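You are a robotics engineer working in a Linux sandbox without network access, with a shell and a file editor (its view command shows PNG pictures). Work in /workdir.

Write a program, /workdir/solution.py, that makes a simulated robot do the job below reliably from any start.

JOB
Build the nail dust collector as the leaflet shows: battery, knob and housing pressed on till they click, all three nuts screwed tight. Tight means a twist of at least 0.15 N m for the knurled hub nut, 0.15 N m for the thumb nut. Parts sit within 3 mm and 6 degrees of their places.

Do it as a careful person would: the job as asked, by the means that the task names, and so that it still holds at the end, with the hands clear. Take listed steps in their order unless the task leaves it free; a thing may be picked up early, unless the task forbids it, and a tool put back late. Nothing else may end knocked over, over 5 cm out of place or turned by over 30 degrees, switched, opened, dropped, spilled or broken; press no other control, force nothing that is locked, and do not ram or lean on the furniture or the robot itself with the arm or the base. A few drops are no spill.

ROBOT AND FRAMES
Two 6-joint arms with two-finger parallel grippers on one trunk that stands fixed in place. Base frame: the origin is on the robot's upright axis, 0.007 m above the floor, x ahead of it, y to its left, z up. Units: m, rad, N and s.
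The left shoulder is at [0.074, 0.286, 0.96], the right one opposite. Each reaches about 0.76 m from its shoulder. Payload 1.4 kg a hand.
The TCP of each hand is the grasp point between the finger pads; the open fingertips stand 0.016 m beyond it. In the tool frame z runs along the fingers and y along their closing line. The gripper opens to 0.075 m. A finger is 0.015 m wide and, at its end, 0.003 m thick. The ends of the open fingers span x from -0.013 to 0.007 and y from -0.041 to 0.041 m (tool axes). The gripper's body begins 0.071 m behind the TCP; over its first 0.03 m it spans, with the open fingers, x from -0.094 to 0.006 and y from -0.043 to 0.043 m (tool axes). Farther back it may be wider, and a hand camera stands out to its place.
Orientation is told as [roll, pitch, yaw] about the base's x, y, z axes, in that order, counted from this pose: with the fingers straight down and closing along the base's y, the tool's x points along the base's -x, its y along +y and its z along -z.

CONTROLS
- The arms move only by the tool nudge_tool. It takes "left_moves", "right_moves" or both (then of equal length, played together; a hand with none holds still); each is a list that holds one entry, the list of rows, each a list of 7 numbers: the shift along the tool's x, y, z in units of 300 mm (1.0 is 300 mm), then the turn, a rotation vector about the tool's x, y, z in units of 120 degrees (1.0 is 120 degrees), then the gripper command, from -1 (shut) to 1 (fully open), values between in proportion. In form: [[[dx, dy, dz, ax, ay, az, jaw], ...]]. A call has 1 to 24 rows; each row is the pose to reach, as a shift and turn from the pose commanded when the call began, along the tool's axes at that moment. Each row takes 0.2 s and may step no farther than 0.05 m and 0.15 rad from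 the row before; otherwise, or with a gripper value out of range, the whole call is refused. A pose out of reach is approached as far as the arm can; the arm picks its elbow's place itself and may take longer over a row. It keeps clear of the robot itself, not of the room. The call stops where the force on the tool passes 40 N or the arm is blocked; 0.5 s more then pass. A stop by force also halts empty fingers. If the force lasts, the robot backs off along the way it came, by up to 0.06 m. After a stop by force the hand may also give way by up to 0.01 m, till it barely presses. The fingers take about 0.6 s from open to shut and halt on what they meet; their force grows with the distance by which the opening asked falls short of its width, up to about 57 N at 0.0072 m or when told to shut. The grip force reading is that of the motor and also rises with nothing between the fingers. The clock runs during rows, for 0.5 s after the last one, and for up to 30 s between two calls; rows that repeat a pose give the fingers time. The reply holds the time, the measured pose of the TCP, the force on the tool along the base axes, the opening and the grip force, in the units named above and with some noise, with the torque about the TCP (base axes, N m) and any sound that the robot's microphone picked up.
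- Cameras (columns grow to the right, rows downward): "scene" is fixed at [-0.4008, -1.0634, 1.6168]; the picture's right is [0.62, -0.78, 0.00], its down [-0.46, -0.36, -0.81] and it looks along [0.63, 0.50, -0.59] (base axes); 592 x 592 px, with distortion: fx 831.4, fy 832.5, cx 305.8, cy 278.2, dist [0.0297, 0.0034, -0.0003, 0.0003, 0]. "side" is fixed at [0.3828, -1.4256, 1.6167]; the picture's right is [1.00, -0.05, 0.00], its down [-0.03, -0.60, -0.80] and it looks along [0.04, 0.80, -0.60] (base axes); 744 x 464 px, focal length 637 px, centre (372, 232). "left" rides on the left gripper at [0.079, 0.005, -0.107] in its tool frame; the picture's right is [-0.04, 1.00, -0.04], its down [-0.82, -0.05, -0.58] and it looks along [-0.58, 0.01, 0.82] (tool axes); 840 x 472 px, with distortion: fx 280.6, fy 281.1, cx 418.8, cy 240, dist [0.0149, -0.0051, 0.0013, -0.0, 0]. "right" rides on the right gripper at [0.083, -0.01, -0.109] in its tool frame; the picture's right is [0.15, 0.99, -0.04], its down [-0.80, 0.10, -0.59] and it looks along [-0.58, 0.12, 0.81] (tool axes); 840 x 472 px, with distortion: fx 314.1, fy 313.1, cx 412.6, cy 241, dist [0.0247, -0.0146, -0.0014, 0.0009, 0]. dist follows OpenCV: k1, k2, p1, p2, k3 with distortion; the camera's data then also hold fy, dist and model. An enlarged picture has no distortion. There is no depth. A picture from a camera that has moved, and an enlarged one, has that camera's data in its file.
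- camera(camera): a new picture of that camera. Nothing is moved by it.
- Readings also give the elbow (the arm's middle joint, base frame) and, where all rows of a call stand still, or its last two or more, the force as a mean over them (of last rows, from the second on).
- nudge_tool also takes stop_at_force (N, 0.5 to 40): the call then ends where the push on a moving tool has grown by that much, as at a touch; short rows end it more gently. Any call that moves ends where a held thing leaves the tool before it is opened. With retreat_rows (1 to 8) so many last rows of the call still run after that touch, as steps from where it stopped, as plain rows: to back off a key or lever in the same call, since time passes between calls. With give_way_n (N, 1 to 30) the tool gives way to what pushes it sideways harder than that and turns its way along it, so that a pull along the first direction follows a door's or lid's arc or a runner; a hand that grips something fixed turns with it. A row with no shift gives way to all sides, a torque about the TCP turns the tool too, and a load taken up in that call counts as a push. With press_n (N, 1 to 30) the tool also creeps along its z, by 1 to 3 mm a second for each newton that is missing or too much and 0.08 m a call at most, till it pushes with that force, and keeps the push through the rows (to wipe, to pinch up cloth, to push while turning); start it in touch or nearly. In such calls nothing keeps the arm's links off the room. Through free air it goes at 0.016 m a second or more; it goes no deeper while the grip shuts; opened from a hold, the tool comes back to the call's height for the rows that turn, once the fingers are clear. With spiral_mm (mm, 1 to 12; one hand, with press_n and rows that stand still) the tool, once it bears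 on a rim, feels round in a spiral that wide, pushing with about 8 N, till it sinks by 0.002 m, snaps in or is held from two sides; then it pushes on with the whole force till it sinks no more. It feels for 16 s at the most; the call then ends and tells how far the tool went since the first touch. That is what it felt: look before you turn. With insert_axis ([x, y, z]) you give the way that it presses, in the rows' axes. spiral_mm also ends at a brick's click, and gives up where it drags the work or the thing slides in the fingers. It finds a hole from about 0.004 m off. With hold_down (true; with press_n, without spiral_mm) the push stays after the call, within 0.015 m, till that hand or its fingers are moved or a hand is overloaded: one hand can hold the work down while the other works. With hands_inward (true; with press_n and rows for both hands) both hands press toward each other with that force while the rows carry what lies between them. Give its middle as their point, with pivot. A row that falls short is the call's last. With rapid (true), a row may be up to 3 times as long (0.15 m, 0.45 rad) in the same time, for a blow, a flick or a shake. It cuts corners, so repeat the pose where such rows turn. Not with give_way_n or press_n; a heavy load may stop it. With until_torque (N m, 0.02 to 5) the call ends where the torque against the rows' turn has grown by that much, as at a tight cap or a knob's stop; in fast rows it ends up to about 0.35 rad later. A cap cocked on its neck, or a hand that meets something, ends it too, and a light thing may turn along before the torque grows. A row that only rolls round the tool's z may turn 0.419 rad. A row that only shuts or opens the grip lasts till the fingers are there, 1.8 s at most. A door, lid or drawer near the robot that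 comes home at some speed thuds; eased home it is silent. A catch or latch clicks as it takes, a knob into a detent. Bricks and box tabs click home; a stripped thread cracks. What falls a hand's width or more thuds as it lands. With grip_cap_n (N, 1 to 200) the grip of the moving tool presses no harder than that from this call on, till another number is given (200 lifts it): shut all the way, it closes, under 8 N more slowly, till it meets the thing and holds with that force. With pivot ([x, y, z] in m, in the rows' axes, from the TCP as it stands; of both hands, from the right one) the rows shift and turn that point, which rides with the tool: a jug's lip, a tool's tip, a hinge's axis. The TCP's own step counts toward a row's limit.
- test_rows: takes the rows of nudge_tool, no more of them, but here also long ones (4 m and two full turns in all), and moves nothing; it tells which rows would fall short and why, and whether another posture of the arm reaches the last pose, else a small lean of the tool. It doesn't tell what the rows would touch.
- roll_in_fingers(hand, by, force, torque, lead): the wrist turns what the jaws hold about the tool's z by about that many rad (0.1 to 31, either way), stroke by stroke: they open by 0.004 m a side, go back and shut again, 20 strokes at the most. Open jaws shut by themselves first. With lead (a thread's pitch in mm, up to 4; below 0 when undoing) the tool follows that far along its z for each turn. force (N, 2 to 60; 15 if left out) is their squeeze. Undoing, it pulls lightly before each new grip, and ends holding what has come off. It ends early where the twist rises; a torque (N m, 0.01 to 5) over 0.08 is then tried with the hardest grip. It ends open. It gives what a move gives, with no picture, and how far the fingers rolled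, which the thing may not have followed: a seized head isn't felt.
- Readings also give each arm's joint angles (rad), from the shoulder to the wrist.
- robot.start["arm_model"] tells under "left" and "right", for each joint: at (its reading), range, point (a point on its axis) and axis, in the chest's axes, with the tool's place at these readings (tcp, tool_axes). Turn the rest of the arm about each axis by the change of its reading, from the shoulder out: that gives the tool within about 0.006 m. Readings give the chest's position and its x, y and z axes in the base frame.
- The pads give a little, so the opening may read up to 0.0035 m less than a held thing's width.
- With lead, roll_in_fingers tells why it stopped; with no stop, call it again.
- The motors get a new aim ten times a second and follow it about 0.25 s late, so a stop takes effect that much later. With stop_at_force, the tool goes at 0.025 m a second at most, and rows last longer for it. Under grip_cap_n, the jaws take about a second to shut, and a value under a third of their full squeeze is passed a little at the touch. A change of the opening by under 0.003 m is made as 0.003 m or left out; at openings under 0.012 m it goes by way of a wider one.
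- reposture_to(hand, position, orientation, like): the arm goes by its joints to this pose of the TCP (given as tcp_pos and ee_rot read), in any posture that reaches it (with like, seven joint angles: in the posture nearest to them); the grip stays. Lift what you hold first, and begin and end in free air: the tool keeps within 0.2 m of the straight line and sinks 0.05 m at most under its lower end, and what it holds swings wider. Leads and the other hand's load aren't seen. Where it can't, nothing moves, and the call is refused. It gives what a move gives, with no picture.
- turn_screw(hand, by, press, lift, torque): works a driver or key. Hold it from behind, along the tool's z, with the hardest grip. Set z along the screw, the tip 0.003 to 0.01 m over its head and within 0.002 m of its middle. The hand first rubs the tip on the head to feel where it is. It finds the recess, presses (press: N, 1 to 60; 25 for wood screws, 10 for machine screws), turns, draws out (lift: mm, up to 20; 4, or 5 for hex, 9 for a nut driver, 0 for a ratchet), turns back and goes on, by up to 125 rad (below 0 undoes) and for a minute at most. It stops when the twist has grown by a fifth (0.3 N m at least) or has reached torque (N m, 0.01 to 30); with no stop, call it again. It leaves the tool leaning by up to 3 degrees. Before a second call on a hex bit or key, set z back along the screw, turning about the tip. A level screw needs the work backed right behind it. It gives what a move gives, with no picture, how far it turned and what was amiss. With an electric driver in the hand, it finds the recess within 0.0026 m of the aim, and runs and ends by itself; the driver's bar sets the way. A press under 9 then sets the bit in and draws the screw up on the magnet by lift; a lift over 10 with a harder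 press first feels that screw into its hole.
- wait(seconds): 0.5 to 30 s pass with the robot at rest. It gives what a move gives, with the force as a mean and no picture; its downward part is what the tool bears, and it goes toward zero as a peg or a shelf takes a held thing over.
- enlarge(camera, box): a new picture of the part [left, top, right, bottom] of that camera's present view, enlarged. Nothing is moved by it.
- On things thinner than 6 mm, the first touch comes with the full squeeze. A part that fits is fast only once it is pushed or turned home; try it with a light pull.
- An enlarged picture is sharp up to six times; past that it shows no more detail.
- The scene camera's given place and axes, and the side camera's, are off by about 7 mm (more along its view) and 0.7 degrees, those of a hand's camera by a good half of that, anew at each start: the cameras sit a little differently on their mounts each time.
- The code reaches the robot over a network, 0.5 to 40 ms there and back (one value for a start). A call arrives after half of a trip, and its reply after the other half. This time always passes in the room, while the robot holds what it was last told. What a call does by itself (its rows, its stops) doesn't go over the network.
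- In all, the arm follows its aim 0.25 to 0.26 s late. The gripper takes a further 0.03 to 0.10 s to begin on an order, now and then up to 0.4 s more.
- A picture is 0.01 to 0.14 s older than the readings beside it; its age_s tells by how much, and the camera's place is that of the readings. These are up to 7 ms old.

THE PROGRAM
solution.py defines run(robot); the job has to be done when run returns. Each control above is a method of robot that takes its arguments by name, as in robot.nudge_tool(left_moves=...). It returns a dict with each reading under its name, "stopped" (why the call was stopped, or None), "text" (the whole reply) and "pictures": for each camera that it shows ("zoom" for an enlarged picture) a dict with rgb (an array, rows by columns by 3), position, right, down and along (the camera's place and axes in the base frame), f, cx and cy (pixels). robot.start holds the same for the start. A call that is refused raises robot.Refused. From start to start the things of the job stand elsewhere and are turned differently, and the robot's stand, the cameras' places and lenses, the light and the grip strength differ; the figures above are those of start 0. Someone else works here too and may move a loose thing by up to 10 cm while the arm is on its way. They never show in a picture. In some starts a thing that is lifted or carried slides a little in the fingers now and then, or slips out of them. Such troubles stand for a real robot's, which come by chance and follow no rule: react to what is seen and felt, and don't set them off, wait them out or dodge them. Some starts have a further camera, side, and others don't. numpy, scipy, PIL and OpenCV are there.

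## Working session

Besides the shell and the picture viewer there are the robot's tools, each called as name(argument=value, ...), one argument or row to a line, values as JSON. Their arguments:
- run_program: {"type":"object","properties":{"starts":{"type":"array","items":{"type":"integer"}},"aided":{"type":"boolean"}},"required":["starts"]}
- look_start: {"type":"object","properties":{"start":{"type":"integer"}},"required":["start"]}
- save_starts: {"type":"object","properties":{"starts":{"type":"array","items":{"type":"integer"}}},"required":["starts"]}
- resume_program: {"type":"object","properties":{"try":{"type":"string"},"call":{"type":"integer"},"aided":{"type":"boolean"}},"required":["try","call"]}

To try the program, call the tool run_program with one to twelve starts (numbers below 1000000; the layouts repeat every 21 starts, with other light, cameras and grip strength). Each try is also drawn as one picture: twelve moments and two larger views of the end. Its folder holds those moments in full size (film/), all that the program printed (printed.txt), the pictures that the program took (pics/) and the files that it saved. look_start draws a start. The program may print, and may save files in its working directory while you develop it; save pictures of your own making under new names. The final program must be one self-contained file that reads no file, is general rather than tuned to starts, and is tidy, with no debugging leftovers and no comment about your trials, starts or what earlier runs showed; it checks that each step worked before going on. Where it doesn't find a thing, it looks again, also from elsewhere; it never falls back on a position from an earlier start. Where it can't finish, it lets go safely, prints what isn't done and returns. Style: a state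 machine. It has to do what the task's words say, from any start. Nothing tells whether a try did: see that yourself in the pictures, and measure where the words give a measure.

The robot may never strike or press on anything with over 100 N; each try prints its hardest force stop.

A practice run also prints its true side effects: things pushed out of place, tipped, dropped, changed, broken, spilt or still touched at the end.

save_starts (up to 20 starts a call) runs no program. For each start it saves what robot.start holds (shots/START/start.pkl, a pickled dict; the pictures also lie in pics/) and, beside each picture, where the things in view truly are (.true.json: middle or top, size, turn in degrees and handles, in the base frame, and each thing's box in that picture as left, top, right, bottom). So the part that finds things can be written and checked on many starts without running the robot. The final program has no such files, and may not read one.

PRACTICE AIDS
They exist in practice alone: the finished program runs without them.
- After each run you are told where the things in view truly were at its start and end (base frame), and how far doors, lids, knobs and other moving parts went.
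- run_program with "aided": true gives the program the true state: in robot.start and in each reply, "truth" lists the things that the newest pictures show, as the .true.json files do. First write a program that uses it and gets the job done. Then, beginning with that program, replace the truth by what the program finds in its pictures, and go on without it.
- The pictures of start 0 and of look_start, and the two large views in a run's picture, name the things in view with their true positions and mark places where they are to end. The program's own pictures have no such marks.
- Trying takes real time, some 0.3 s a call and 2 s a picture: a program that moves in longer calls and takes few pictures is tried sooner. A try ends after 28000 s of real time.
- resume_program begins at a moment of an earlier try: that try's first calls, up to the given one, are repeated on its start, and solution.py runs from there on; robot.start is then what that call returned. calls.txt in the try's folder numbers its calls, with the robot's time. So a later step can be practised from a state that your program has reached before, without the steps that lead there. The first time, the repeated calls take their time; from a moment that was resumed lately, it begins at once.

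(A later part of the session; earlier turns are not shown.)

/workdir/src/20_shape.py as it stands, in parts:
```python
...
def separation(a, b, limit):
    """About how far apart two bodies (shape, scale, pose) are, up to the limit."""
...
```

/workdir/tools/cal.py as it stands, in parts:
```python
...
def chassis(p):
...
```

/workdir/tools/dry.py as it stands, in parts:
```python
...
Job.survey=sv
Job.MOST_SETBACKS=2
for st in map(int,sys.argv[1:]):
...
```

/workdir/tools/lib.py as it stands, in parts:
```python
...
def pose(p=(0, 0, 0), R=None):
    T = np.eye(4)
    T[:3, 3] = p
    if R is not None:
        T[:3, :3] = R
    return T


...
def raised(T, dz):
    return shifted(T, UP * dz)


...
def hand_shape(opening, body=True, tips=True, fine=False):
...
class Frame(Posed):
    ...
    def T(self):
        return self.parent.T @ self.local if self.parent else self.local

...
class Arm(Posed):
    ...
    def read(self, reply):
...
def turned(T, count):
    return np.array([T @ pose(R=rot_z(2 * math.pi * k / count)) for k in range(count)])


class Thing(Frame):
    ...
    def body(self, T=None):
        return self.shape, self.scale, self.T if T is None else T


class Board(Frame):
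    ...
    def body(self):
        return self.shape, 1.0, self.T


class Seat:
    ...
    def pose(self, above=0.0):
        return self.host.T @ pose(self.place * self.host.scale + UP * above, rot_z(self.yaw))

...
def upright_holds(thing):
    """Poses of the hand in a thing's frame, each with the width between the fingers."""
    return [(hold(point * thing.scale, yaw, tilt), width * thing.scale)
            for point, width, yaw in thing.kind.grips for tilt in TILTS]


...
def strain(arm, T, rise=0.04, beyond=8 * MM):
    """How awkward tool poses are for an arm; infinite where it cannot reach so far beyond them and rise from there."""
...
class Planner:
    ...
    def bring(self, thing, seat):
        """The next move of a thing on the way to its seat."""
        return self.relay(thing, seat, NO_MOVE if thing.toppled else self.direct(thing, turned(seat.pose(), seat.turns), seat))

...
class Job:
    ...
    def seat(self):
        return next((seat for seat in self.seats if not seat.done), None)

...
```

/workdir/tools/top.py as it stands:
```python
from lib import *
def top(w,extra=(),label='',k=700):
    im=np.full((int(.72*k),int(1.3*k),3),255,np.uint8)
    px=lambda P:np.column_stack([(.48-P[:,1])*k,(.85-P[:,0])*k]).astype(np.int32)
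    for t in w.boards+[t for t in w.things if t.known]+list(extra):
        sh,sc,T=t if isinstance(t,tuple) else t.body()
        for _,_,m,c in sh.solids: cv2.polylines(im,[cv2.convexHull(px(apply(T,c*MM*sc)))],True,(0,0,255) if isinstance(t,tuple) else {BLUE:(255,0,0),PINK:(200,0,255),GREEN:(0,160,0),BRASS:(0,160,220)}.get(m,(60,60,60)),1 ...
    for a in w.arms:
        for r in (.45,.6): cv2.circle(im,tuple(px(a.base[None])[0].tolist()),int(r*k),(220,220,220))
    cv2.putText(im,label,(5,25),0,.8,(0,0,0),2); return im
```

```bash
cd /workdir && cat src/60_plan.py src/50_kit.py
```

```text
# ---------------------------------------------------------------- choosing grips, places and paths

PICK_GAPS, RELEASE_GAP = (16 * MM, 9 * MM), 9 * MM
TILTS = np.array([0, 7, -7, 14, -14, 21, -21, 28, -28, 35, -35, 41, -41, 44, 46, -46, 48, 50, -50]) * DEG
TIPS = np.array([(x, 0, z) for z, *ends, _, _ in FINGER[:2] for x in ends]) * MM - PINCH
RELAY_COST = 3.0
CARE = 5.0  # An awkward hand counts more at a seat: it sees the seat badly, and a push bends its wrist.
TRUNK_FRONT = 0.161
FAIR_REACH, UTMOST_REACH = 0.665, 0.69
RAKE_GRIPS = [((0, -73, 68), 24, 90), ((-30, -60, 68), 4, 0), ((-30, 60, 68), 4, 0)]


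class Move(collections.namedtuple("Move", "cost arm thing hand width source goal seat catch", defaults=[None] * 8)):
    """The hand takes a thing that has the source pose and brings it to the goal, which lies in the seat if one is named.
    With a catch (another thing and a shift), it serves as a rake from there."""

    def __bool__(self):
        return self.arm is not None


NO_MOVE = Move(math.inf)


def hold(point, yaw, tilt):
    """The hand's pose for a grip. However it is tilted, the fingertips reach equally far down."""
    R = hand_axes(yaw, tilt)
    return pose(point - UP * (np.min(TIPS @ R[2]) + TIPS[0, 2]) - R @ PINCH, R)


def upright_holds(thing):
    """Poses of the hand in a thing's frame, each with the width between the fingers."""
    return [(hold(point * thing.scale, yaw, tilt), width * thing.scale)
            for point, width, yaw in thing.kind.grips for tilt in TILTS]


def toppled_holds(thing):
    lying = pose(thing.shape.middle * thing.scale, thing.upper_side @ rot_y(math.pi / 2))
    length, width, height = np.ptp(thing.corners(inv(lying)), axis=0)
    return [(lying @ hold(UP * max(0.0, 8 * MM - height / 2), k * math.pi / 2, tilt), length if k % 2 else width)
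            for k in range(4) for tilt in TILTS]


def strain(arm, T, rise=0.04, beyond=8 * MM):
    """How awkward tool poses are for an arm; infinite where it cannot reach so far beyond them and rise from there."""
    T = T.copy()
    T[..., :2, 3] += unit(T[..., :2, 3] - arm.base[:2]) * beyond
    low, high = (inverse(arm.base, raised(T, dz)) - arm.faults[:6] for dz in (0.0, rise))
    spare = np.minimum(leeway(low), leeway(high))
    tilt = np.arccos(np.clip(-T[..., 2, :3] @ rot_y(7 * DEG)[:, 2], -1, 1))
    cost = ((tilt / (25 * DEG)) ** 2 + (T[..., 2, 1] / 0.25) ** 2 + 0.15 * low[..., 5] ** 2
            + ramp(-high[..., 2], -1.0, -0.4) ** 2 + 2 * ramp(-spare, -0.2, 0.0) ** 2)
    return np.where(spare > 0.02, cost, math.inf)


def unlikeness(poses, T, per_metre=1.0):
    return np.linalg.norm((poses - T) * (1, 1, 1, per_metre), axis=(1, 2))


def distance_from(arm, points):
    return np.linalg.norm(points[..., :2] - arm.base[:2], axis=-1)


def joint_line(arm, a, b):
    poses = [forward(arm.base, q)[0] for q in np.linspace(a, b, 7)]
    steps = [gap(A, B) for A, B in zip(poses, poses[1:])]
    count = int(6 * max(max(norm(d[:3]) / 0.042, norm(d[3:]) / 0.135) for d in steps)) + 1
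    return list(np.linspace(a, b, count + 1)[1:])


def lifted(arm, q, height):
    """A posture like q with the tool at least so high."""
    T = forward(arm.base, q)[0]
    if height <= T[2, 3]:
        return q
    straight = inverse(arm.base, raised(T, height - T[2, 3]))
    if leeway(straight) > 0.02:
        return straight
    for _ in range(3):
        p = forward(arm.base, q)[0][:3, 3]
        q = q - np.eye(6)[1] * (height - p[2]) / distance_from(arm, p)
    return q


class Planner:
    CELL, ORIGIN, CELLS = 5 * MM, np.array([0.1, -0.9]), (300, 160)

    def __init__(self, world):
        self.world = world
        self.reserved, self.ignored, self.failed_grips, self.pick_gap = [], [], [], PICK_GAPS[0]

    def clearance(self, body, bodies, limit):
        """How far a body is from the table, the robot's trunk and the other bodies, up to the limit."""
        shape, scale, T = body
        x, _, z = apply(T, shape.corners * scale).T
        limit = min(limit, z.min() - self.world.table.T[2, 3], np.maximum(x - TRUNK_FRONT, z - self.world.right.base[2]).min())
        for other in bodies:
            limit = separation(body, other, limit)
        return limit

    def crowding(self, T, opening, held, bodies):
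        """How tight it is for a hand at T that opens so wide round the held body. The fingertips may brush a board."""
        opening, boards = round(min(opening, FULL_OPENING) / MM), [board.shape for board in self.world.boards]
        hand = hand_shape(opening), 1.0, raised(T, 5 * MM)
        tips = self.clearance(hand, [body for body in bodies + [held] if body[0] not in boards], 4 * MM) / MM
        if tips < 2:
            return math.inf
        tips = self.clearance(hand, [body for body in bodies if body[0] in boards], tips * MM) / MM
        rest = self.clearance((hand_shape(opening, tips=False), 1.0, T), bodies, 14 * MM) / MM
        return math.inf if rest < 3 else ((4 - tips) / 1.5) ** 2 + ((14 - rest) / 6) ** 2

    def cheapest(self, arm, thing, goals, onward, best, seat=None, ghosts=(), holds=None):
        """The best move of a thing to one of the goals, which have these onward costs, if it beats the best so far."""
        swivels = np.array([0, -15, 15, -30, 30] if thing.toppled and not arm.load else [0]) * DEG
        if arm.load:
            holds, sources = [(inv(thing.local), arm.width)], thing.T[None]
        elif thing.toppled:
            holds = toppled_holds(thing)
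            sources = np.array([pose(thing.middle, rot_z(a)) @ shifted(thing.T, -thing.middle) for a in swivels])
        else:
            holds, sources = holds or upright_holds(thing), turned(thing.T, thing.kind.turns)
        weight, rise = (CARE, seat.mouth + 0.02) if seat else (0.5, 0.04)
        foot, bodies = thing.corners(goals[0])[:, 2].min(), self.world.bodies([thing, *self.ignored]) + list(ghosts)
        take, put = np.zeros((len(holds), len(sources))), np.full((len(holds), len(goals)), math.inf)
        for h, (G, width) in enumerate(holds):
            if not arm.load:
                take[h] = strain(arm, sources @ G, beyond=MM) + 0.1 * unlikeness(sources @ G, arm.T) + 25 * swivels ** 2
                take[h] += sum(3 * (unlikeness(sources @ G, failed, 10) < 0.4) for failed in self.failed_grips)
            lowest = apply(goals[0] @ G, hand_shape(round(width / MM)).corners)[:, 2].min()
            if take[h].min() + np.min(onward) < best.cost and lowest > foot - 3 * MM:
                put[h] = weight * strain(arm, goals @ G, rise) + onward
        taken, placed = {(0, 0)} if arm.load else set(), set()
        for gain in np.linspace(0, 1.5, 500):
            h = np.argmin(take.min(1) + put.min(1))
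            (G, width), s, g = holds[h], take[h].argmin(), put[h].argmin()
            if take[h, s] + put[h, g] + gain >= best.cost:
                break
            if (h, s) not in taken:
                taken.add((h, s))
                take[h, s] += self.crowding(sources[s] @ G, width + self.pick_gap, thing.body(sources[s]), bodies)
                if take[h, s] < math.inf and self.world.hides(thing, (sources[s] @ G @ arm.camera.local)[:3, 3]):
                    take[h, s] += 4
            if (h, g) not in placed and take[h, s] < math.inf:
                placed.add((h, g))
                put[h, g] += self.crowding(goals[g] @ G, width + RELEASE_GAP, thing.body(goals[g]), bodies)
            if take[h, s] + put[h, g] < best.cost:
                best = Move(take[h, s] + put[h, g], arm, thing, sources[s] @ G, width, sources[s], goals[g], seat)
        return best

    def spots(self, thing, attitudes, obstacles):
        """Poses on a grid over the table, for each attitude, and a cost for the lack of flat room round each."""
        world, roomy, flat = self.world, np.zeros(self.CELLS, np.uint8), np.ones(self.CELLS, np.uint8)

        def hull(points, origin=self.ORIGIN):
            return cv2.convexHull(np.rint((points[:, :2] - origin) / self.CELL).astype(np.int32))

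        boards = [apply(board.T, board.shape.corners) for board in world.boards]
        cv2.fillConvexPoly(roomy, hull(np.vstack(boards)), 1)
        delicate = thing.kind.small or thing.kind is CHASSIS
        free = cv2.dilate(roomy, np.ones((3, 3)), iterations=0 if delicate else 6)
        cv2.polylines(flat, [hull(board) for board in boards], True, 0)
        for shape, scale, T in obstacles:
            corners = apply(T, shape.corners * scale)
            taller = corners[:, 2] - world.table.T[2, 3] - thing.shape.high[2]
            outline = hull(corners[taller <= max(0.025, taller.min() + MM)])
            for mask, margin in ((free, 0.02), (roomy, 0.02 + np.clip(taller.max(), 0, 0.09))):
                cv2.fillConvexPoly(mask, outline, 0)
                cv2.polylines(mask, [outline], True, 0, round(margin / self.CELL))
        room = np.dstack([cv2.distanceTransform(mask, cv2.DIST_L2, 3) for mask in (free, roomy, flat)]) * self.CELL
        cells = 3 * np.argwhere(free[::3, ::3])[:, ::-1]
        places = np.column_stack([self.ORIGIN + cells * self.CELL, np.zeros(len(cells))])
        places[:, 2] = world.ground(places, world.things)
        half = int(thing.shape.extent / self.CELL) + 1
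        poses, rooms = [], []
        for R in attitudes:
            T = pose(-R @ thing.shape.middle * thing.scale, R)
            corners, footprint = thing.corners(T), np.zeros((2 * half + 1,) * 2, np.uint8)
            cv2.fillConvexPoly(footprint, hull(corners, -half * self.CELL), 1)
            rooms.append(cv2.erode(room, footprint)[cells[:, 1], cells[:, 0]])
            poses.append(np.tile(raised(T, 3 * MM - corners[:, 2].min()), (len(cells), 1, 1)))
            poses[-1][:, :3, 3] += places
        poses, rooms = np.array(poses), np.minimum(rooms, 1.0) / MM
        lack = np.where(rooms > 6, (np.maximum(0, 25 - rooms) / (14, 14, 12)) ** 2, (math.inf, 5.0, math.inf if delicate else 4.0))
        return poses, lack.sum(-1) + 2 * np.linalg.norm(places - thing.middle, axis=-1)

    def finishing_holds(self, thing, seat):
        """The best few ways to hold a thing in its seat: cost, arm and hold."""
        goals, bodies, found = turned(seat.pose(), seat.turns), self.world.bodies([thing, *self.ignored]), {}
        holds = upright_holds(thing)
        costs = np.array([[strain(arm, goals @ G, seat.mouth + 0.02) for G, _ in holds] for arm in self.world.arms])
        for a, h, g in np.argwhere(np.isfinite(costs))[np.argsort(costs[np.isfinite(costs)])][:200]:
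            if (a, h) not in found and len(found) < 8:
                G, width = holds[h]
                tight = self.crowding(goals[g] @ G, width + RELEASE_GAP, thing.body(goals[g]), bodies)
                if tight < math.inf:
                    found[a, h] = (CARE * costs[a, h, g] + tight, self.world.arms[a], G)
        return list(found.values())

    def relay(self, thing, seat, best=NO_MOVE):
        """The best move to a free spot from where the thing gets to its seat well, unless the given one is better."""
        world = self.world
        finishes = self.finishing_holds(thing, seat) if seat else []
        finishes = finishes or [(0.0, self.nearest_arm(world.chassis), G) for k in (1, 5, 9)
                                for G, _ in upright_holds(thing)[k::len(TILTS)]]
        least = RELAY_COST + min(cost for cost, _, _ in finishes)
        askew = (25 if thing.kind.turns == ROUND else 10) * DEG
        for tilt, extra in [(0.0, 0.0), (askew, 1.0), (math.pi / 2, 4 * RELAY_COST)][:3 if thing.toppled else 1]:
            if least + extra >= best.cost:
                break
            side = thing.upper_side.T if thing.toppled else np.eye(3)
            yaws = [rot_z(2 * math.pi * k / ROUND) for k in range(ROUND)]
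            goals, costs = self.spots(thing, [R @ rot_y(-tilt) @ side for R in yaws],
                                      world.bodies([thing, *world.boards, *self.ignored]) + self.reserved)
            standing = goals @ pose(R=side.T @ rot_y(tilt) @ side)
            onward = np.min([cost + strain(arm, standing @ G) for cost, arm, G in finishes], 0)
            onward = np.tile(onward.reshape(thing.kind.turns, -1, goals.shape[1]).min(0), (thing.kind.turns, 1))
            goals, costs = goals.reshape(-1, 4, 4), (costs + onward + RELAY_COST + extra).ravel()
            for arm in self.free_arms(thing):
                reach = distance_from(arm, goals[:, :3, 3])
                averted = 1 + np.sum(goals[:, :2, 2] * (goals[:, :2, 3] - arm.base[:2]), 1) / reach
                total = costs + (tilt > askew) * (((reach - 0.4) / 0.08) ** 2 + 3 * averted)
                handy = np.argsort(total + (np.maximum(0, reach - 0.45) / 0.1) ** 2)[:3000]
                best = self.cheapest(arm, thing, goals[handy], total[handy], best)
        return best

    def free_arms(self, thing):
        return [arm for arm in self.world.arms if arm.load is thing] or sorted(
            self.world.arms, key=lambda arm: distance_from(arm, thing.middle))

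    def nearest_arm(self, thing):
        return min(self.world.arms, key=lambda arm: distance_from(arm, thing.middle))

    def direct(self, thing, goals, seat=None):
        best = NO_MOVE
        for arm in self.free_arms(thing):
            best = self.cheapest(arm, thing, goals, 0.0, best, seat)
        return best

    def bring(self, thing, seat):
        """The next move of a thing on the way to its seat."""
        return self.relay(thing, seat, NO_MOVE if thing.toppled else self.direct(thing, turned(seat.pose(), seat.turns), seat))

    def sweep(self, thing):
        """Poses in which the housing, put over a far thing and dipping its far edge, draws that thing into reach."""
        world, arm, housing = self.world, self.nearest_arm(thing), self.world.housing
        boards, fixed = [board.body() for board in world.boards], world.bodies([*world.loose(), *world.boards, *self.ignored])
        floor, turns = world.ground(thing.middle[None], world.things)[0], sorted(range(-70, 71, 2), key=abs)
        for dip, skew, turn in np.array(list(itertools.product((10, 13, 16), (20, 10, 5, 0, -5), turns))) * DEG:
            R, side = rot_z(heading(arm.base - thing.middle) + turn), math.copysign(1, turn)
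            shifts = np.arange(0, 0.24, 0.012)[:, None] * R[:, 0]
            near = distance_from(arm, thing.middle + shifts) < FAIR_REACH
            shifts = shifts[:near.argmax() + 2]
            T = pose(thing.middle, R @ rot_x(-side * dip) @ rot_y(-3 * DEG) @ rot_z(side * skew)) @ pose((0.036, -side * 0.036, 0))
            T = raised(T, floor + 3 * MM - housing.corners(T)[:, 2].min())
            needs = (thing, raised(thing.T, 5 * MM), boards + fixed, 2 * MM), (housing, T, boards, 0.5 * MM), (housing, T, fixed, 9 * MM)
            if near.any() and all(separation(mover.body(shifted(start, shift)), body, room) >= room
                                  for mover, start, bodies, room in needs for shift in shifts for body in bodies):
                return [shifted(T, shift) for shift in shifts]
        return []

    def rake(self, thing):
        """A move that takes the housing high up, where the hand can lean far, and puts it over a far thing."""
        housing, poses = self.world.housing, self.sweep(thing)
        if not poses:
            return NO_MOVE
        holds = [(G, width * MM * housing.scale) for point, width, yaw in RAKE_GRIPS for tilt in range(10, 76, 5)
                 for G in turned(np.eye(4), 2) @ hold(np.array(point) * MM * housing.scale, yaw * DEG, tilt * DEG)]
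        move = self.cheapest(self.nearest_arm(thing), housing, turned(poses[0], 4), 0.0, NO_MOVE, holds=holds)
        return move._replace(catch=(thing, (poses[-1] - poses[0])[:3, 3]))

    def berth(self):
        """A better place for the chassis, if there is one. It leaves room to rake a far part in and to lean over to it."""
        world, chassis = self.world, self.world.chassis

        def covers(point, radius):
            local = np.abs(np.einsum("nij,ni->nj", poses[:, :2, :2], point[:2] - poses[:, :2, 3]))
            return np.linalg.norm(np.maximum(0, local - chassis.shape.high[:2] * chassis.scale), axis=1) < radius

        attitudes = [rot_z(heading(chassis.T[:3, 0]) + turn * DEG) for turn in (0, -10, 10)]
        poses, costs = self.spots(chassis, attitudes, [])
        poses = np.vstack([chassis.T[None], *poses])
        reach = distance_from(self.nearest_arm(chassis), poses @ (FAN_X * MM, 0, 0, 1))
        costs = np.append(0, 0.4 * costs + RELAY_COST + [[0], [0.2], [0.2]]) + (np.maximum(0, np.abs(reach - 0.41) - 0.03) / 0.035) ** 2
        costs += 100 * np.maximum(0, np.linalg.norm((poses - chassis.T)[:, :3, 3], axis=1) - 0.16)
        for thing in world.loose():
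            arm, place = self.nearest_arm(thing), thing.middle
            costs[1:] += covers(place, thing.shape.extent + 0.02)[1:] * (0.3 if thing.toppled else 0.5 + 35 * thing.shape.extent)
            self.ignored = [chassis]
            sweep = self.sweep(thing) if thing.kind.small and distance_from(arm, place) > UTMOST_REACH else []
            self.ignored = []
            if sweep:
                place = place + (sweep[-2] - sweep[0])[:3, 3]
                costs += 40 * np.any([covers(corner, 0.012) for corner in apply(sweep[-1], world.housing.shape.corners[::3])], 0)
            if distance_from(arm, place) > 0.63:
                costs[1:] += 8 * covers(place - 0.135 * unit((place - arm.base) * (1, 1, 0)), 0.05)[1:]
        return poses[costs.argmin()] if costs.argmin() else None

    def in_the_way(self, but):
        """The loose things that lie where room is reserved, or could not be taken once that room is filled."""
        def hemmed_in(thing):
            goals = raised(turned(thing.T, 1 if thing.toppled else thing.kind.turns), 0.01)
            return not any(self.cheapest(arm, thing, goals, 0.0, Move(8.0), None, self.reserved) for arm in self.world.arms)

        gaps = [(min(separation(thing.body(), ghost, 0.15) for ghost in self.reserved), thing)
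                for thing in self.world.loose() if thing.kind is not but]
        return [thing for room, thing in gaps if room < 0.01 or (room < 0.15 and but is HOUSING and hemmed_in(thing))]

    def hindrances(self, thing, errand):
        """Loose things that stand in the way of an errand with this one. As each is named, the errand's room is reserved."""
        reserved = self.reserved
        others = sorted(set(self.world.loose()) - {thing}, key=lambda other: norm(other.middle - thing.middle))
        for group in [[other] for other in others] + [[other for other in others if other.kind.small], others]:
            self.reserved, self.ignored = reserved, group
            move, self.ignored = errand(), []
            if move and group:
                room = [(hand_shape(round((move.width + self.pick_gap) / MM)), 1.0, move.hand), thing.body(move.goal)]
                self.reserved = reserved + room
                yield min(group, key=lambda other: min(separation(other.body(), body, 0.3) for body in room))

    def stroke(self, seat):
        """The longest turn that an arm can give a nut in one grip: the arm, and the hand's poses in the nut's frame."""
        nut, best, turner = seat.thing, [], None
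        (point, width, _), bodies = nut.kind.grips[0], self.world.bodies([nut])
        for arm, tilt in itertools.product(self.free_arms(nut), TILTS[TILTS >= 0]):
            run, longest = [], best
            for yaw in heading(seat.pose()[:3, :3].T @ (nut.middle - arm.base)) + np.arange(2.0, -2.0, -0.135):
                G = hold(point * nut.scale, yaw, tilt)
                T = seat.pose() @ G
                fits = strain(arm, T) < math.inf and self.crowding(T, width + 0.012, nut.body(seat.pose()), bodies) < 2
                run = run + [G] if fits else []
                longest = max(longest, run, key=len)
            if len(longest) > 1.1 * len(best):
                best, turner = longest, arm
        if len(best) < 4:
            raise Setback(f"no arm can turn the {nut.name}")
        return turner, np.array(best)

    def path(self, arm, T, opening):
        """Postures that lead to a tool pose over whatever is in the way, no higher than needed."""
        ends, bodies = [arm.true_q, inverse(arm.base, T)], self.world.bodies([arm.load])

        def room(H):
            limit = self.clearance((hand_shape(round(opening / MM)), 1.0, H), bodies, 0.02)
            return self.clearance(arm.load.body(H @ arm.load.local), bodies, limit) if arm.load else limit

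        needed = [min(0.008, room(arm.T) - 4 * MM), 0.016, min(0.008, room(T) - 4 * MM)]
        heights = min(arm.T[2, 3], T[2, 3]) + np.arange(0, 0.32, 0.015)
        for share, height in itertools.product((1.0, 0.3), heights):
            stops = [ends[0], *(lifted(arm, q, height) for q in ends), ends[1]]
            legs = [[] if a is b else joint_line(arm, a, b) for a, b in zip(stops, stops[1:])]
            if all(room(H) >= min(least, least * share) for first, leg, least in zip(stops, legs, needed)
                   for H in dense([forward(arm.base, q)[0] for q in [first] + leg], 0.02)):
                return sum(legs, [])
        raise Setback(f"the {arm.side} arm has no clear path")


# ---------------------------------------------------------------- the parts, how they are held and where they go

ROUND = 24
CLICK, RAM, THREAD = "pressed on till it clicks", "used crosswise to press the housing home", "screwed tight"


class Kind:
    """turns: how often it looks the same in a full turn. grips: (point in mm, width in mm, yaws in degrees).
    repeats: shifts along its x (mm) after which it looks much the same."""

    def __init__(self, name, shape, colour, turns, grips, count=1, flips=False, repeats=()):
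        self.name, self.shape, self.colour, self.turns, self.count = name, shape, colour, turns, count
        self.grips = [(np.array(point) * MM, width * MM, yaw * DEG) for point, width, yaws in grips for yaw in yaws]
        self.flip = pose(2 * shape.middle, rot_x(math.pi)) if flips else None
        self.small = shape.extent < 0.04
        self.least_score = 0.5 if self.small else 0.4
        self.lookalikes = [pose((x * MM, 0, 0)) for x in repeats] + [pose(R=rot_z(90 * DEG))] * (turns == 2 and not self.small)

    def attitudes(self, dropped):
        """The ways in which it may lie about. A large part that was dropped may lean on something."""
        step = (30 if self.turns == ROUND else 10 if self.small or dropped else 6) * DEG
        if not self.grips:
            return [rot_z(yaw * DEG) for yaw in range(-120, -59, 3)]
        ways = [(np.eye(3), self.turns)]
        if self.turns == ROUND:
            ways += [(rot_y(90 * DEG), 1 if self.flip is None else 2), (rot_y(35 * DEG), 1)]
        elif self.small:
            ways += [(rot_y(90 * DEG) @ rot_z(k * math.pi / 8), 1) for k in range(8)]
        elif dropped:
            ways += [(rot_exp(rot_z(k * math.pi / 3 / ring)[0] * 14 * DEG * ring), self.turns) for ring in (1, 2) for k in range(6 * ring)]
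        return [rot_z(yaw) @ R for R, turns in ways for yaw in np.arange(0, 2 * math.pi / turns - 1e-6, step)]


CHASSIS = Kind("chassis", chassis_shape(), GREY, 1, [((68, y, 22), 54, (90, 270)) for y in (-40, 0, 40)])
KNOB = Kind("knob", knob_shape(), PINK, ROUND, [((0, 0, 9.5), 22, [0])])
BATTERY = Kind("battery", battery_shape(), GREEN, 2, [((0, 0, 29), 46, [0]), ((0, 0, 29), 34, [90])])
DAMPER = Kind("damper", ring_shape(6.97, 10.75, BLUE), BLUE, ROUND, [((0, 0, 8.5), 14, [0])], 4, True)
MOTOR = Kind("motor", motor_shape(), BLACK, 4, [((0, 0, 12.5), 34, range(0, 90, 15))])
IMPELLER = Kind("impeller", impeller_shape(), GREEN, 6, [((0, 0, 17.5), 32, range(0, 60, 15))])
HUB_NUT = Kind("hub nut", ring_shape(10.9, 12.15, BRASS), BRASS, ROUND, [((0, 0, 9.5), 22, [0])], 1, True)
HOUSING = Kind("housing", housing_shape(), GREY, 2, [((58, y, 50), 8, (90, 270)) for y in (0, -25, 25)]
               + [((x, 58, 50), 8, (0, 180)) for x in (-30, 30)])
FILTER = Kind("filter", filter_shape(), BLACK, 2, [((35, 0, 18), 3, (90, 270)), ((35, 0, 18), 32, (0, 180))])
GRILLE = Kind("grille", grille_shape(), PINK, 2, [((0, 0, 12.5), 12, [90]), ((0, 0, 12.5), 60, [0])], repeats=span(14))
THUMB_NUT = Kind("thumb nut", ring_shape(11.45, 13.1, BLACK), BLACK, ROUND, [((0, 0, 9.5), 23, [0])], 2, True)
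LEAFLET = Kind("leaflet", leaflet_shape(), PAPER, 1, [])
KIT = [IMPELLER, GRILLE, FILTER, MOTOR, CHASSIS, LEAFLET, HOUSING, BATTERY, KNOB, HUB_NUT, DAMPER, THUMB_NUT]


def turned(T, count):
    return np.array([T @ pose(R=rot_z(2 * math.pi * k / count)) for k in range(count)])


class Thing(Frame):
    def __init__(self, belief, kind):
        super().__init__(belief, None, np.eye(4), np.zeros(6))
        self.kind, self.name, self.shape = kind, kind.name, kind.shape
        self.known, self.dropped, self.seat, self.score, self.scaled = False, False, None, 1.0, kind is not LEAFLET

    @property
    def scale(self):
        return self.belief.scale if self.scaled else 1.0

    @property
    def middle(self):
        return apply(self.T, self.shape.middle * self.scale)

    @property
    def toppled(self):
        return self.kind.small and lean(self.T) > 45 * DEG

    @property
    def upper_side(self):
        """Which side is up while it is toppled, as a turn about its own axis."""
        yaw = heading(self.T[2])
        return rot_z(yaw if self.kind.turns == ROUND else yaw - wrap(yaw, math.pi / 2))

    def corners(self, T=None):
        return apply(self.T if T is None else T, self.shape.corners * self.scale)

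    def body(self, T=None):
        return self.shape, self.scale, self.T if T is None else T


class Board(Frame):
    THICKNESS = 8 * MM
    known = True

    def __init__(self, belief, side):
        super().__init__(belief, None, np.eye(4), np.zeros(6))
        self.half, self.shape = side / 2, Shape(15)
        self.shape.box(span(self.half / MM), span(self.half / MM), (0, self.THICKNESS / MM), SLATE)
        self.shape.done()

    def lay(self, table, landmark, local):
        """Puts it on the table, as well known as the landmark beside it."""
        self.put(landmark, table.T @ local, spread((2, 2, 30), (10, 10, 1)))
        self.attach(table)
        self.pin(local, spread((1e4, 1e4, 0.1), (0.02, 0.02, 1e3)))

    def body(self):
        return self.shape, 1.0, self.T


class Seat:
    """Where a part goes on its host (mm), how far it slides in (mm), and how it is made fast."""

    def __init__(self, kind, landmarks, place, depth, fixing=None, turns=None, yaw=0.0):
        self.kind, self.landmarks, self.host, self.fixing = kind, landmarks, landmarks[0], fixing
        self.place, self.depth, self.turns, self.yaw = np.array(place) * MM, depth * MM, turns or kind.turns, yaw
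        self.thing, self.done = None, False

    def pose(self, above=0.0):
        return self.host.T @ pose(self.place * self.host.scale + UP * above, rot_z(self.yaw))

    @property
    def mouth(self):
        return self.depth * self.host.scale

    def nearest(self, T, above=0.0):
        """The pose over this seat that is the least turned from T."""
        own = self.pose(above)
        yaw = heading((inv(own) @ T)[:3, 0])
        return own @ pose(R=rot_z(yaw if self.turns == ROUND else yaw - wrap(yaw, 2 * math.pi / self.turns)))

    def misfit(self, thing):
        """How far a thing is beside and above this seat, and how far it is turned from it."""
        d = inv(self.nearest(thing.T)) @ thing.T
        return norm(d[:2, 3]), d[2, 3], norm(rot_log(d[:3, :3]))

    @property
    def proud(self):
        """How high a thing may seem to rest here. A nut rests on its thread."""
        return self.mouth - 1.5 * MM if self.fixing == THREAD else 4 * MM

    def holds(self, thing):
        beside, above, turn = self.misfit(thing)
        return beside < 4 * MM and turn < 8 * DEG and above + 0.5 * turn * thing.shape.extent < self.proud

    def take(self, thing, home):
        """Enters that a thing is in this seat, and whether it is all the way down."""
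        thing.attach(self.host)
        thing.loosen(spread((0, 0, 3 * home), 0))
        thing.pin(inv(self.host.T) @ self.nearest(thing.T), spread((0.3, 0.3, 0.4 if home else 1e3), 0.4))
        thing.seat, self.thing = self, thing


def leaflet_steps(chassis, motor, impeller, housing, grille):
    """The housing clicks only under a push on its middle, so the grille serves as a bar across its rim."""
    posts = [(FAN_X + x, y, PLATE_TOP) for x in span(POST) for y in span(POST)]
    return [Seat(KNOB, [chassis], (*KNOB_SHAFT, 34), 10, CLICK),
            Seat(BATTERY, [chassis], (*BAY, BAY_FLOOR), POD_TOP - BAY_FLOOR, CLICK),
            *[Seat(DAMPER, [chassis], post, 22) for post in posts],
            Seat(MOTOR, [chassis], (FAN_X, 0, 23), 11),
            Seat(IMPELLER, [motor, chassis], (0, 0, 18), 29, turns=ROUND),
            Seat(HUB_NUT, [motor, impeller, chassis], (0, 0, 36), 11, THREAD),
            Seat(HOUSING, [chassis], (FAN_X, 0, 13.3), 9),
            Seat(GRILLE, [housing, chassis], (0, 0, 72.8), 17, RAM, yaw=90 * DEG),
            Seat(FILTER, [housing, chassis], (0, 0, 62.7), 10),
            Seat(GRILLE, [housing, chassis], (0, 0, 72.8), 17),
            *[Seat(THUMB_NUT, [housing, grille, chassis], (0, y, 76.8), 11.9, THREAD) for y in span(STUD_Y)]]
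```

```bash
cd /workdir && export OMP_NUM_THREADS=1 && sed 's/^Job.MOST_SETBACKS=2/Job.MOST_SETBACKS=2\n_ch=Job.choose\ndef ch_(s):\n    seat=s.seat\n    if seat.kind is DAMPER and s.moves[seat]==2:\n        P=s.planner; t=s.move.thing; f=P.finishing_holds(t,seat); print([(round(c,2),a.side) for c,a,G in f]); d=P.direct(t,turned(seat.pose(),seat.turns),seat); print("direct",d.cost, t.toppled, lean(t.T)\/DEG, t.T.round(3)); print(P.bring(t,seat).cost); sys.exit()\n    return _ch(s)\nJob.choose=ch_/' tools/dry.py > /tmp/dd.py && python /tmp/dd.py 6; sed -n 90,110p /tmp/dry/6/my.txt | cut -c1-200
```

```text
[]
direct inf False 0.0 [[ 1.   0.  -0.   0.5]
 [ 0.   1.  -0.  -0.3]
 [ 0.   0.   1.   0.8]
 [ 0.   0.   0.   1. ]]
3.0197316915150494
[65 p0 98s] STATE choose damper scale 0.930 cpu 4 real 3
[65 p0 98s] STATE approach damper damper right cost 3.8 [ 430. -270.] r 0.41 tilt 7 w 13
[66 p0 103s]      mv r 18 F [0, 0, 0] M [-0.01, 0.02, 0.0] w 29.0 5 z 0.93794
[67 p0 106s]      mv r 14 F [0, 0, 0] M [-0.01, 0.02, 0.0] w 29.0 5 z 0.83684
[68 p0 107s]      mv r 3 F [0, 0, 0] M [-0.01, 0.02, 0.0] w 29.0 5 z 0.79685
[68 p0 107s] STATE grasp damper
[69 p0 108s]      mv r 5 F [0, 0, 0] M [-0.01, 0.02, 0.0] w 29.0 5 z 0.77155
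[70 p0 110s]      mv r 3 F [0, 0, 0] M [-0.01, 0.02, 0.0] w 29.0 5 z 0.76856
[71 p0 112s]      mv r 10 F [0, 0, 0] M [-0.01, 0.02, 0.0] w 11.0 5 z 0.76856
[72 p0 115s]      mv r 10 F [0, 0, 0] M [-0.01, 0.02, 0.0] w 11.0 5 z 0.76856
[73 p0 116s]      mv r 3 F [0, 0, 0] M [-0.01, 0.02, 0.0] w 11.0 5 z 0.79856
[73 p0 116s] STATE carry damper damper right cost 3.9 [ 415. -270.] r 0.41 tilt 7 w 11
[74 p0 120s]      mv r 17 F [0, 0, 0] M [-0.01, 0.02, 0.0] w 11.0 5 z 0.79755
[74 p0 120s] STATE set_down damper
[75 p0 121s]      mv r 4 F [0, 0, 0] M [-0.01, 0.02, 0.0] w 11.0 5 z 0.78256
[76 p0 122s]      mv r 3 F [0, 0, 0] M [-0.01, 0.02, 0.0] w 11.0 5 z 0.77706
[77 p0 123s]      mv r 3 F [0, 0, 0] M [-0.01, 0.02, 0.0] w 21.0 5 z 0.77706
[78 p0 124s]      mv r 3 F [0, 0, 0] M [-0.01, 0.02, 0.0] w 21.0 5 z 0.79735
[79 p0 125s]      mv r 1 F [0, 0, 0] M [-0.01, 0.02, 0.0] w 21.0 5 z 0.79735
[79 p0 125s] STATE choose damper scale 0.930 cpu 6 real 6
[79 p0 125s] STATE approach damper damper right cost 3.8 [ 475. -270.] r 0.47 tilt 7 w 13
```

```bash
cd /workdir && export OMP_NUM_THREADS=1 && python - <<'E'
s=open('/tmp/dd.py').read()
s=s.replace('print(P.bring(t,seat).cost); sys.exit()','''w=s.world; goals=turned(seat.pose(),seat.turns); G,wd=upright_holds(t)[1]; print(seat.pose()[:3,3], w.chassis.middle, w.table.T[2,3]); print(strain(w.right,goals@G,seat.mouth+.02))
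        for g in goals[::3]:
            print([(getattr(o,"name","board"),round(separation((hand_shape(22),1.,raised(g@G,.005)),o.body(),.004)*1e3,1),round(separation((hand_shape(22,tips=False),1.,g@G),o.body(),.014)*1e3,1)) for o in w.things+w.boards if separation((hand_shape(22),1.,g@G),o.body(),.014)<.014], separation((hand_shape(22),1.,raised(g@G,.005)),t.body(g),.004))
        sys.exit()''')
open('/tmp/dd.py','w').write(s)
E
python /tmp/dd.py 6; cat src/20_shape.py | tail -60
```

```text
[]
direct inf False 0.0 [[ 1.   0.  -0.   0.5]
 [ 0.   1.  -0.  -0.3]
 [ 0.   0.   1.   0.8]
 [ 0.   0.   0.   1. ]]
[ 0.5 -0.1  0.8] [ 0.5 -0.1  0.8] 0.75
[inf 0.9 0.7 0.7 0.9 1.8 inf inf inf inf inf inf 1.6 0.8 0.7 0.7 1.2 inf inf inf inf inf inf inf]
[('chassis', 4.0, 14.0), ('leaflet', np.float64(-15.4), np.float64(-12.9))] 0.0038725935576426626
[('chassis', 4.0, 14.0), ('leaflet', np.float64(-19.2), np.float64(-22.0))] 0.0038725935576426626
[('chassis', 4.0, 14.0), ('leaflet', np.float64(-21.6), np.float64(-26.5))] 0.0038725935576426206
[('chassis', 4.0, 14.0), ('leaflet', np.float64(-23.8), np.float64(-28.5))] 0.0038725935576425703
[('chassis', 4.0, 14.0), ('leaflet', np.float64(-17.5), np.float64(-17.5))] 0.0038725935576426206
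[('chassis', 4.0, 14.0), ('leaflet', np.float64(-6.1), np.float64(-6.1))] 0.0038725935576426115
[('chassis', 4.0, 14.0), ('leaflet', np.float64(-5.7), np.float64(-5.7))] 0.003872593557642617
[('chassis', 4.0, 14.0), ('leaflet', np.float64(-12.4), np.float64(-12.3))] 0.0038725935576426115
        self.radius, self.side = s[:, 12] * MM, s[:, 13]
        self.material, self.owner = s[:, 14].astype(int), s[:, 15].astype(int)
        self.normals = np.vstack([solid[0] for solid in self.solids])
        self.offsets = np.concatenate([solid[1] for solid in self.solids]) * MM
        self.first = np.cumsum([0] + [len(solid[1]) for solid in self.solids[:-1]])
        self.materials = np.array([solid[2] for solid in self.solids])
        self.corners = np.vstack([solid[3] for solid in self.solids]) * MM
        self.low, self.high = self.corners.min(0), self.corners.max(0)
        self.middle = (self.low + self.high) / 2
        self.extent = np.linalg.norm(self.corners - self.middle, axis=1).max()
        self.probes = np.vstack([self.corners, self.anchor[:200]])
        return self

    def hits(self, eye, points):
        """For each solid and ray from the eye, where the ray enters: 1 is at its point, inf is a miss."""
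        along = (self.normals @ (points - eye).T).astype(np.float32)
        along[np.abs(along) < 1e-9] = 1e-9
        t = (self.offsets - self.normals @ eye).astype(np.float32)[:, None] / along
        inward, outward = np.where(along < 0, t, -np.inf), np.where(along > 0, t, np.inf)
        spans = list(zip(self.first, [*self.first[1:], None]))
        enter = np.array([inward[a:b].max(0) for a, b in spans])
        leave = np.array([outward[a:b].min(0) for a, b in spans])
        return np.where((enter < leave) & (enter > 0), enter, np.inf)

    def distance(self, points):
        """How far at least the points are from the shape; below zero inside it."""
        beyond = points @ self.normals.T - self.offsets
        return np.maximum.reduceat(beyond, self.first, axis=1).min(1)

    def outline(self, eye):
        """Edge points as seen from the eye: places, directions across the edge, materials, and which are in view."""
        ray = eye - self.anchor
        across = np.cross(self.tangent, ray)
        clear = np.linalg.norm(across, axis=1)
        across, ray = unit(across), unit(ray)
        f1, f2 = np.sum(self.n1 * ray, 1), np.sum(self.n2 * ray, 1)
        drawn, smooth = self.owner < 0, self.side != 0
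        outward = np.where(drawn[:, None], self.n2, self.n1 + self.n2)
        across *= np.where(smooth, self.side, np.sign(np.sum(across * outward, 1) + 1e-9))[:, None]
        crease = ~drawn & ~smooth & (f1 > 0.15) & (f2 > 0.15) & (self.radius < 1.1 * MM)
        shown = np.where(drawn, f1 > 0.2, np.where(smooth, clear > 2.5 * self.radius, (f1 * f2 < 0) | crease))
        grazing = np.minimum(self.radius / np.maximum(clear, 1e-9), 0.9)[:, None]
        toward = unit(ray - self.tangent * np.sum(ray * self.tangent, 1)[:, None])
        points = self.anchor + self.radius[:, None] * np.where(
            crease[:, None], unit(outward), across * np.sqrt(1 - grazing ** 2) + toward * grazing)
        return points, across, np.where(crease, CREASE, self.material), shown


def separation(a, b, limit):
    """About how far apart two bodies (shape, scale, pose) are, up to the limit."""
    for (shape, scale, T), (other, other_scale, other_T) in ((a, b), (b, a)):
        relative = inv(T) @ other_T
        if norm(apply(relative, other.middle * other_scale) - shape.middle * scale) > (
                shape.extent * scale + other.extent * other_scale + limit):
            break
        points = apply(relative, other.probes * other_scale) / scale
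        points = points[np.all((points > shape.low - abs(limit)) & (points < shape.high + abs(limit)), 1)]
        if len(points):
            limit = min(limit, shape.distance(points).min() * scale)
    return limit
```

```bash
cd /workdir && python -c "
import cv2,numpy as np
a=[cv2.imread(f'/tmp/dry/start{i}.png') for i in (6,12)]
cv2.imwrite('/tmp/m.png',np.hstack(a)); print(a[0].shape)"; grep -n "def leaflet_shape" -A16 src/25_parts.py; grep -n "def bodies" -A8 src/55_world.py
```

```text
(504, 910, 3)
120:def leaflet_shape():
121-    s = Shape(6, creases=False)
122-    s.box(span(210), (0, 297), (-2, 0), PAPER, place=pose((0, -70, 2), rot_x(62 * DEG)))
123-    return s.done()
24:    def bodies(self, but=()):
25-        """What is known to stand on the table."""
26-        things = [thing for thing in self.things if (self.chassis if thing.seat else thing).known]
27-        return [thing.body() for thing in things + self.boards if thing not in but]
28-
29-    def lose(self, thing):
30-        """Gives a thing up for lost. The chassis will be sought with all that is built on it."""
31-        thing.known = bool(thing.seat)
32-        if thing is self.chassis:
```

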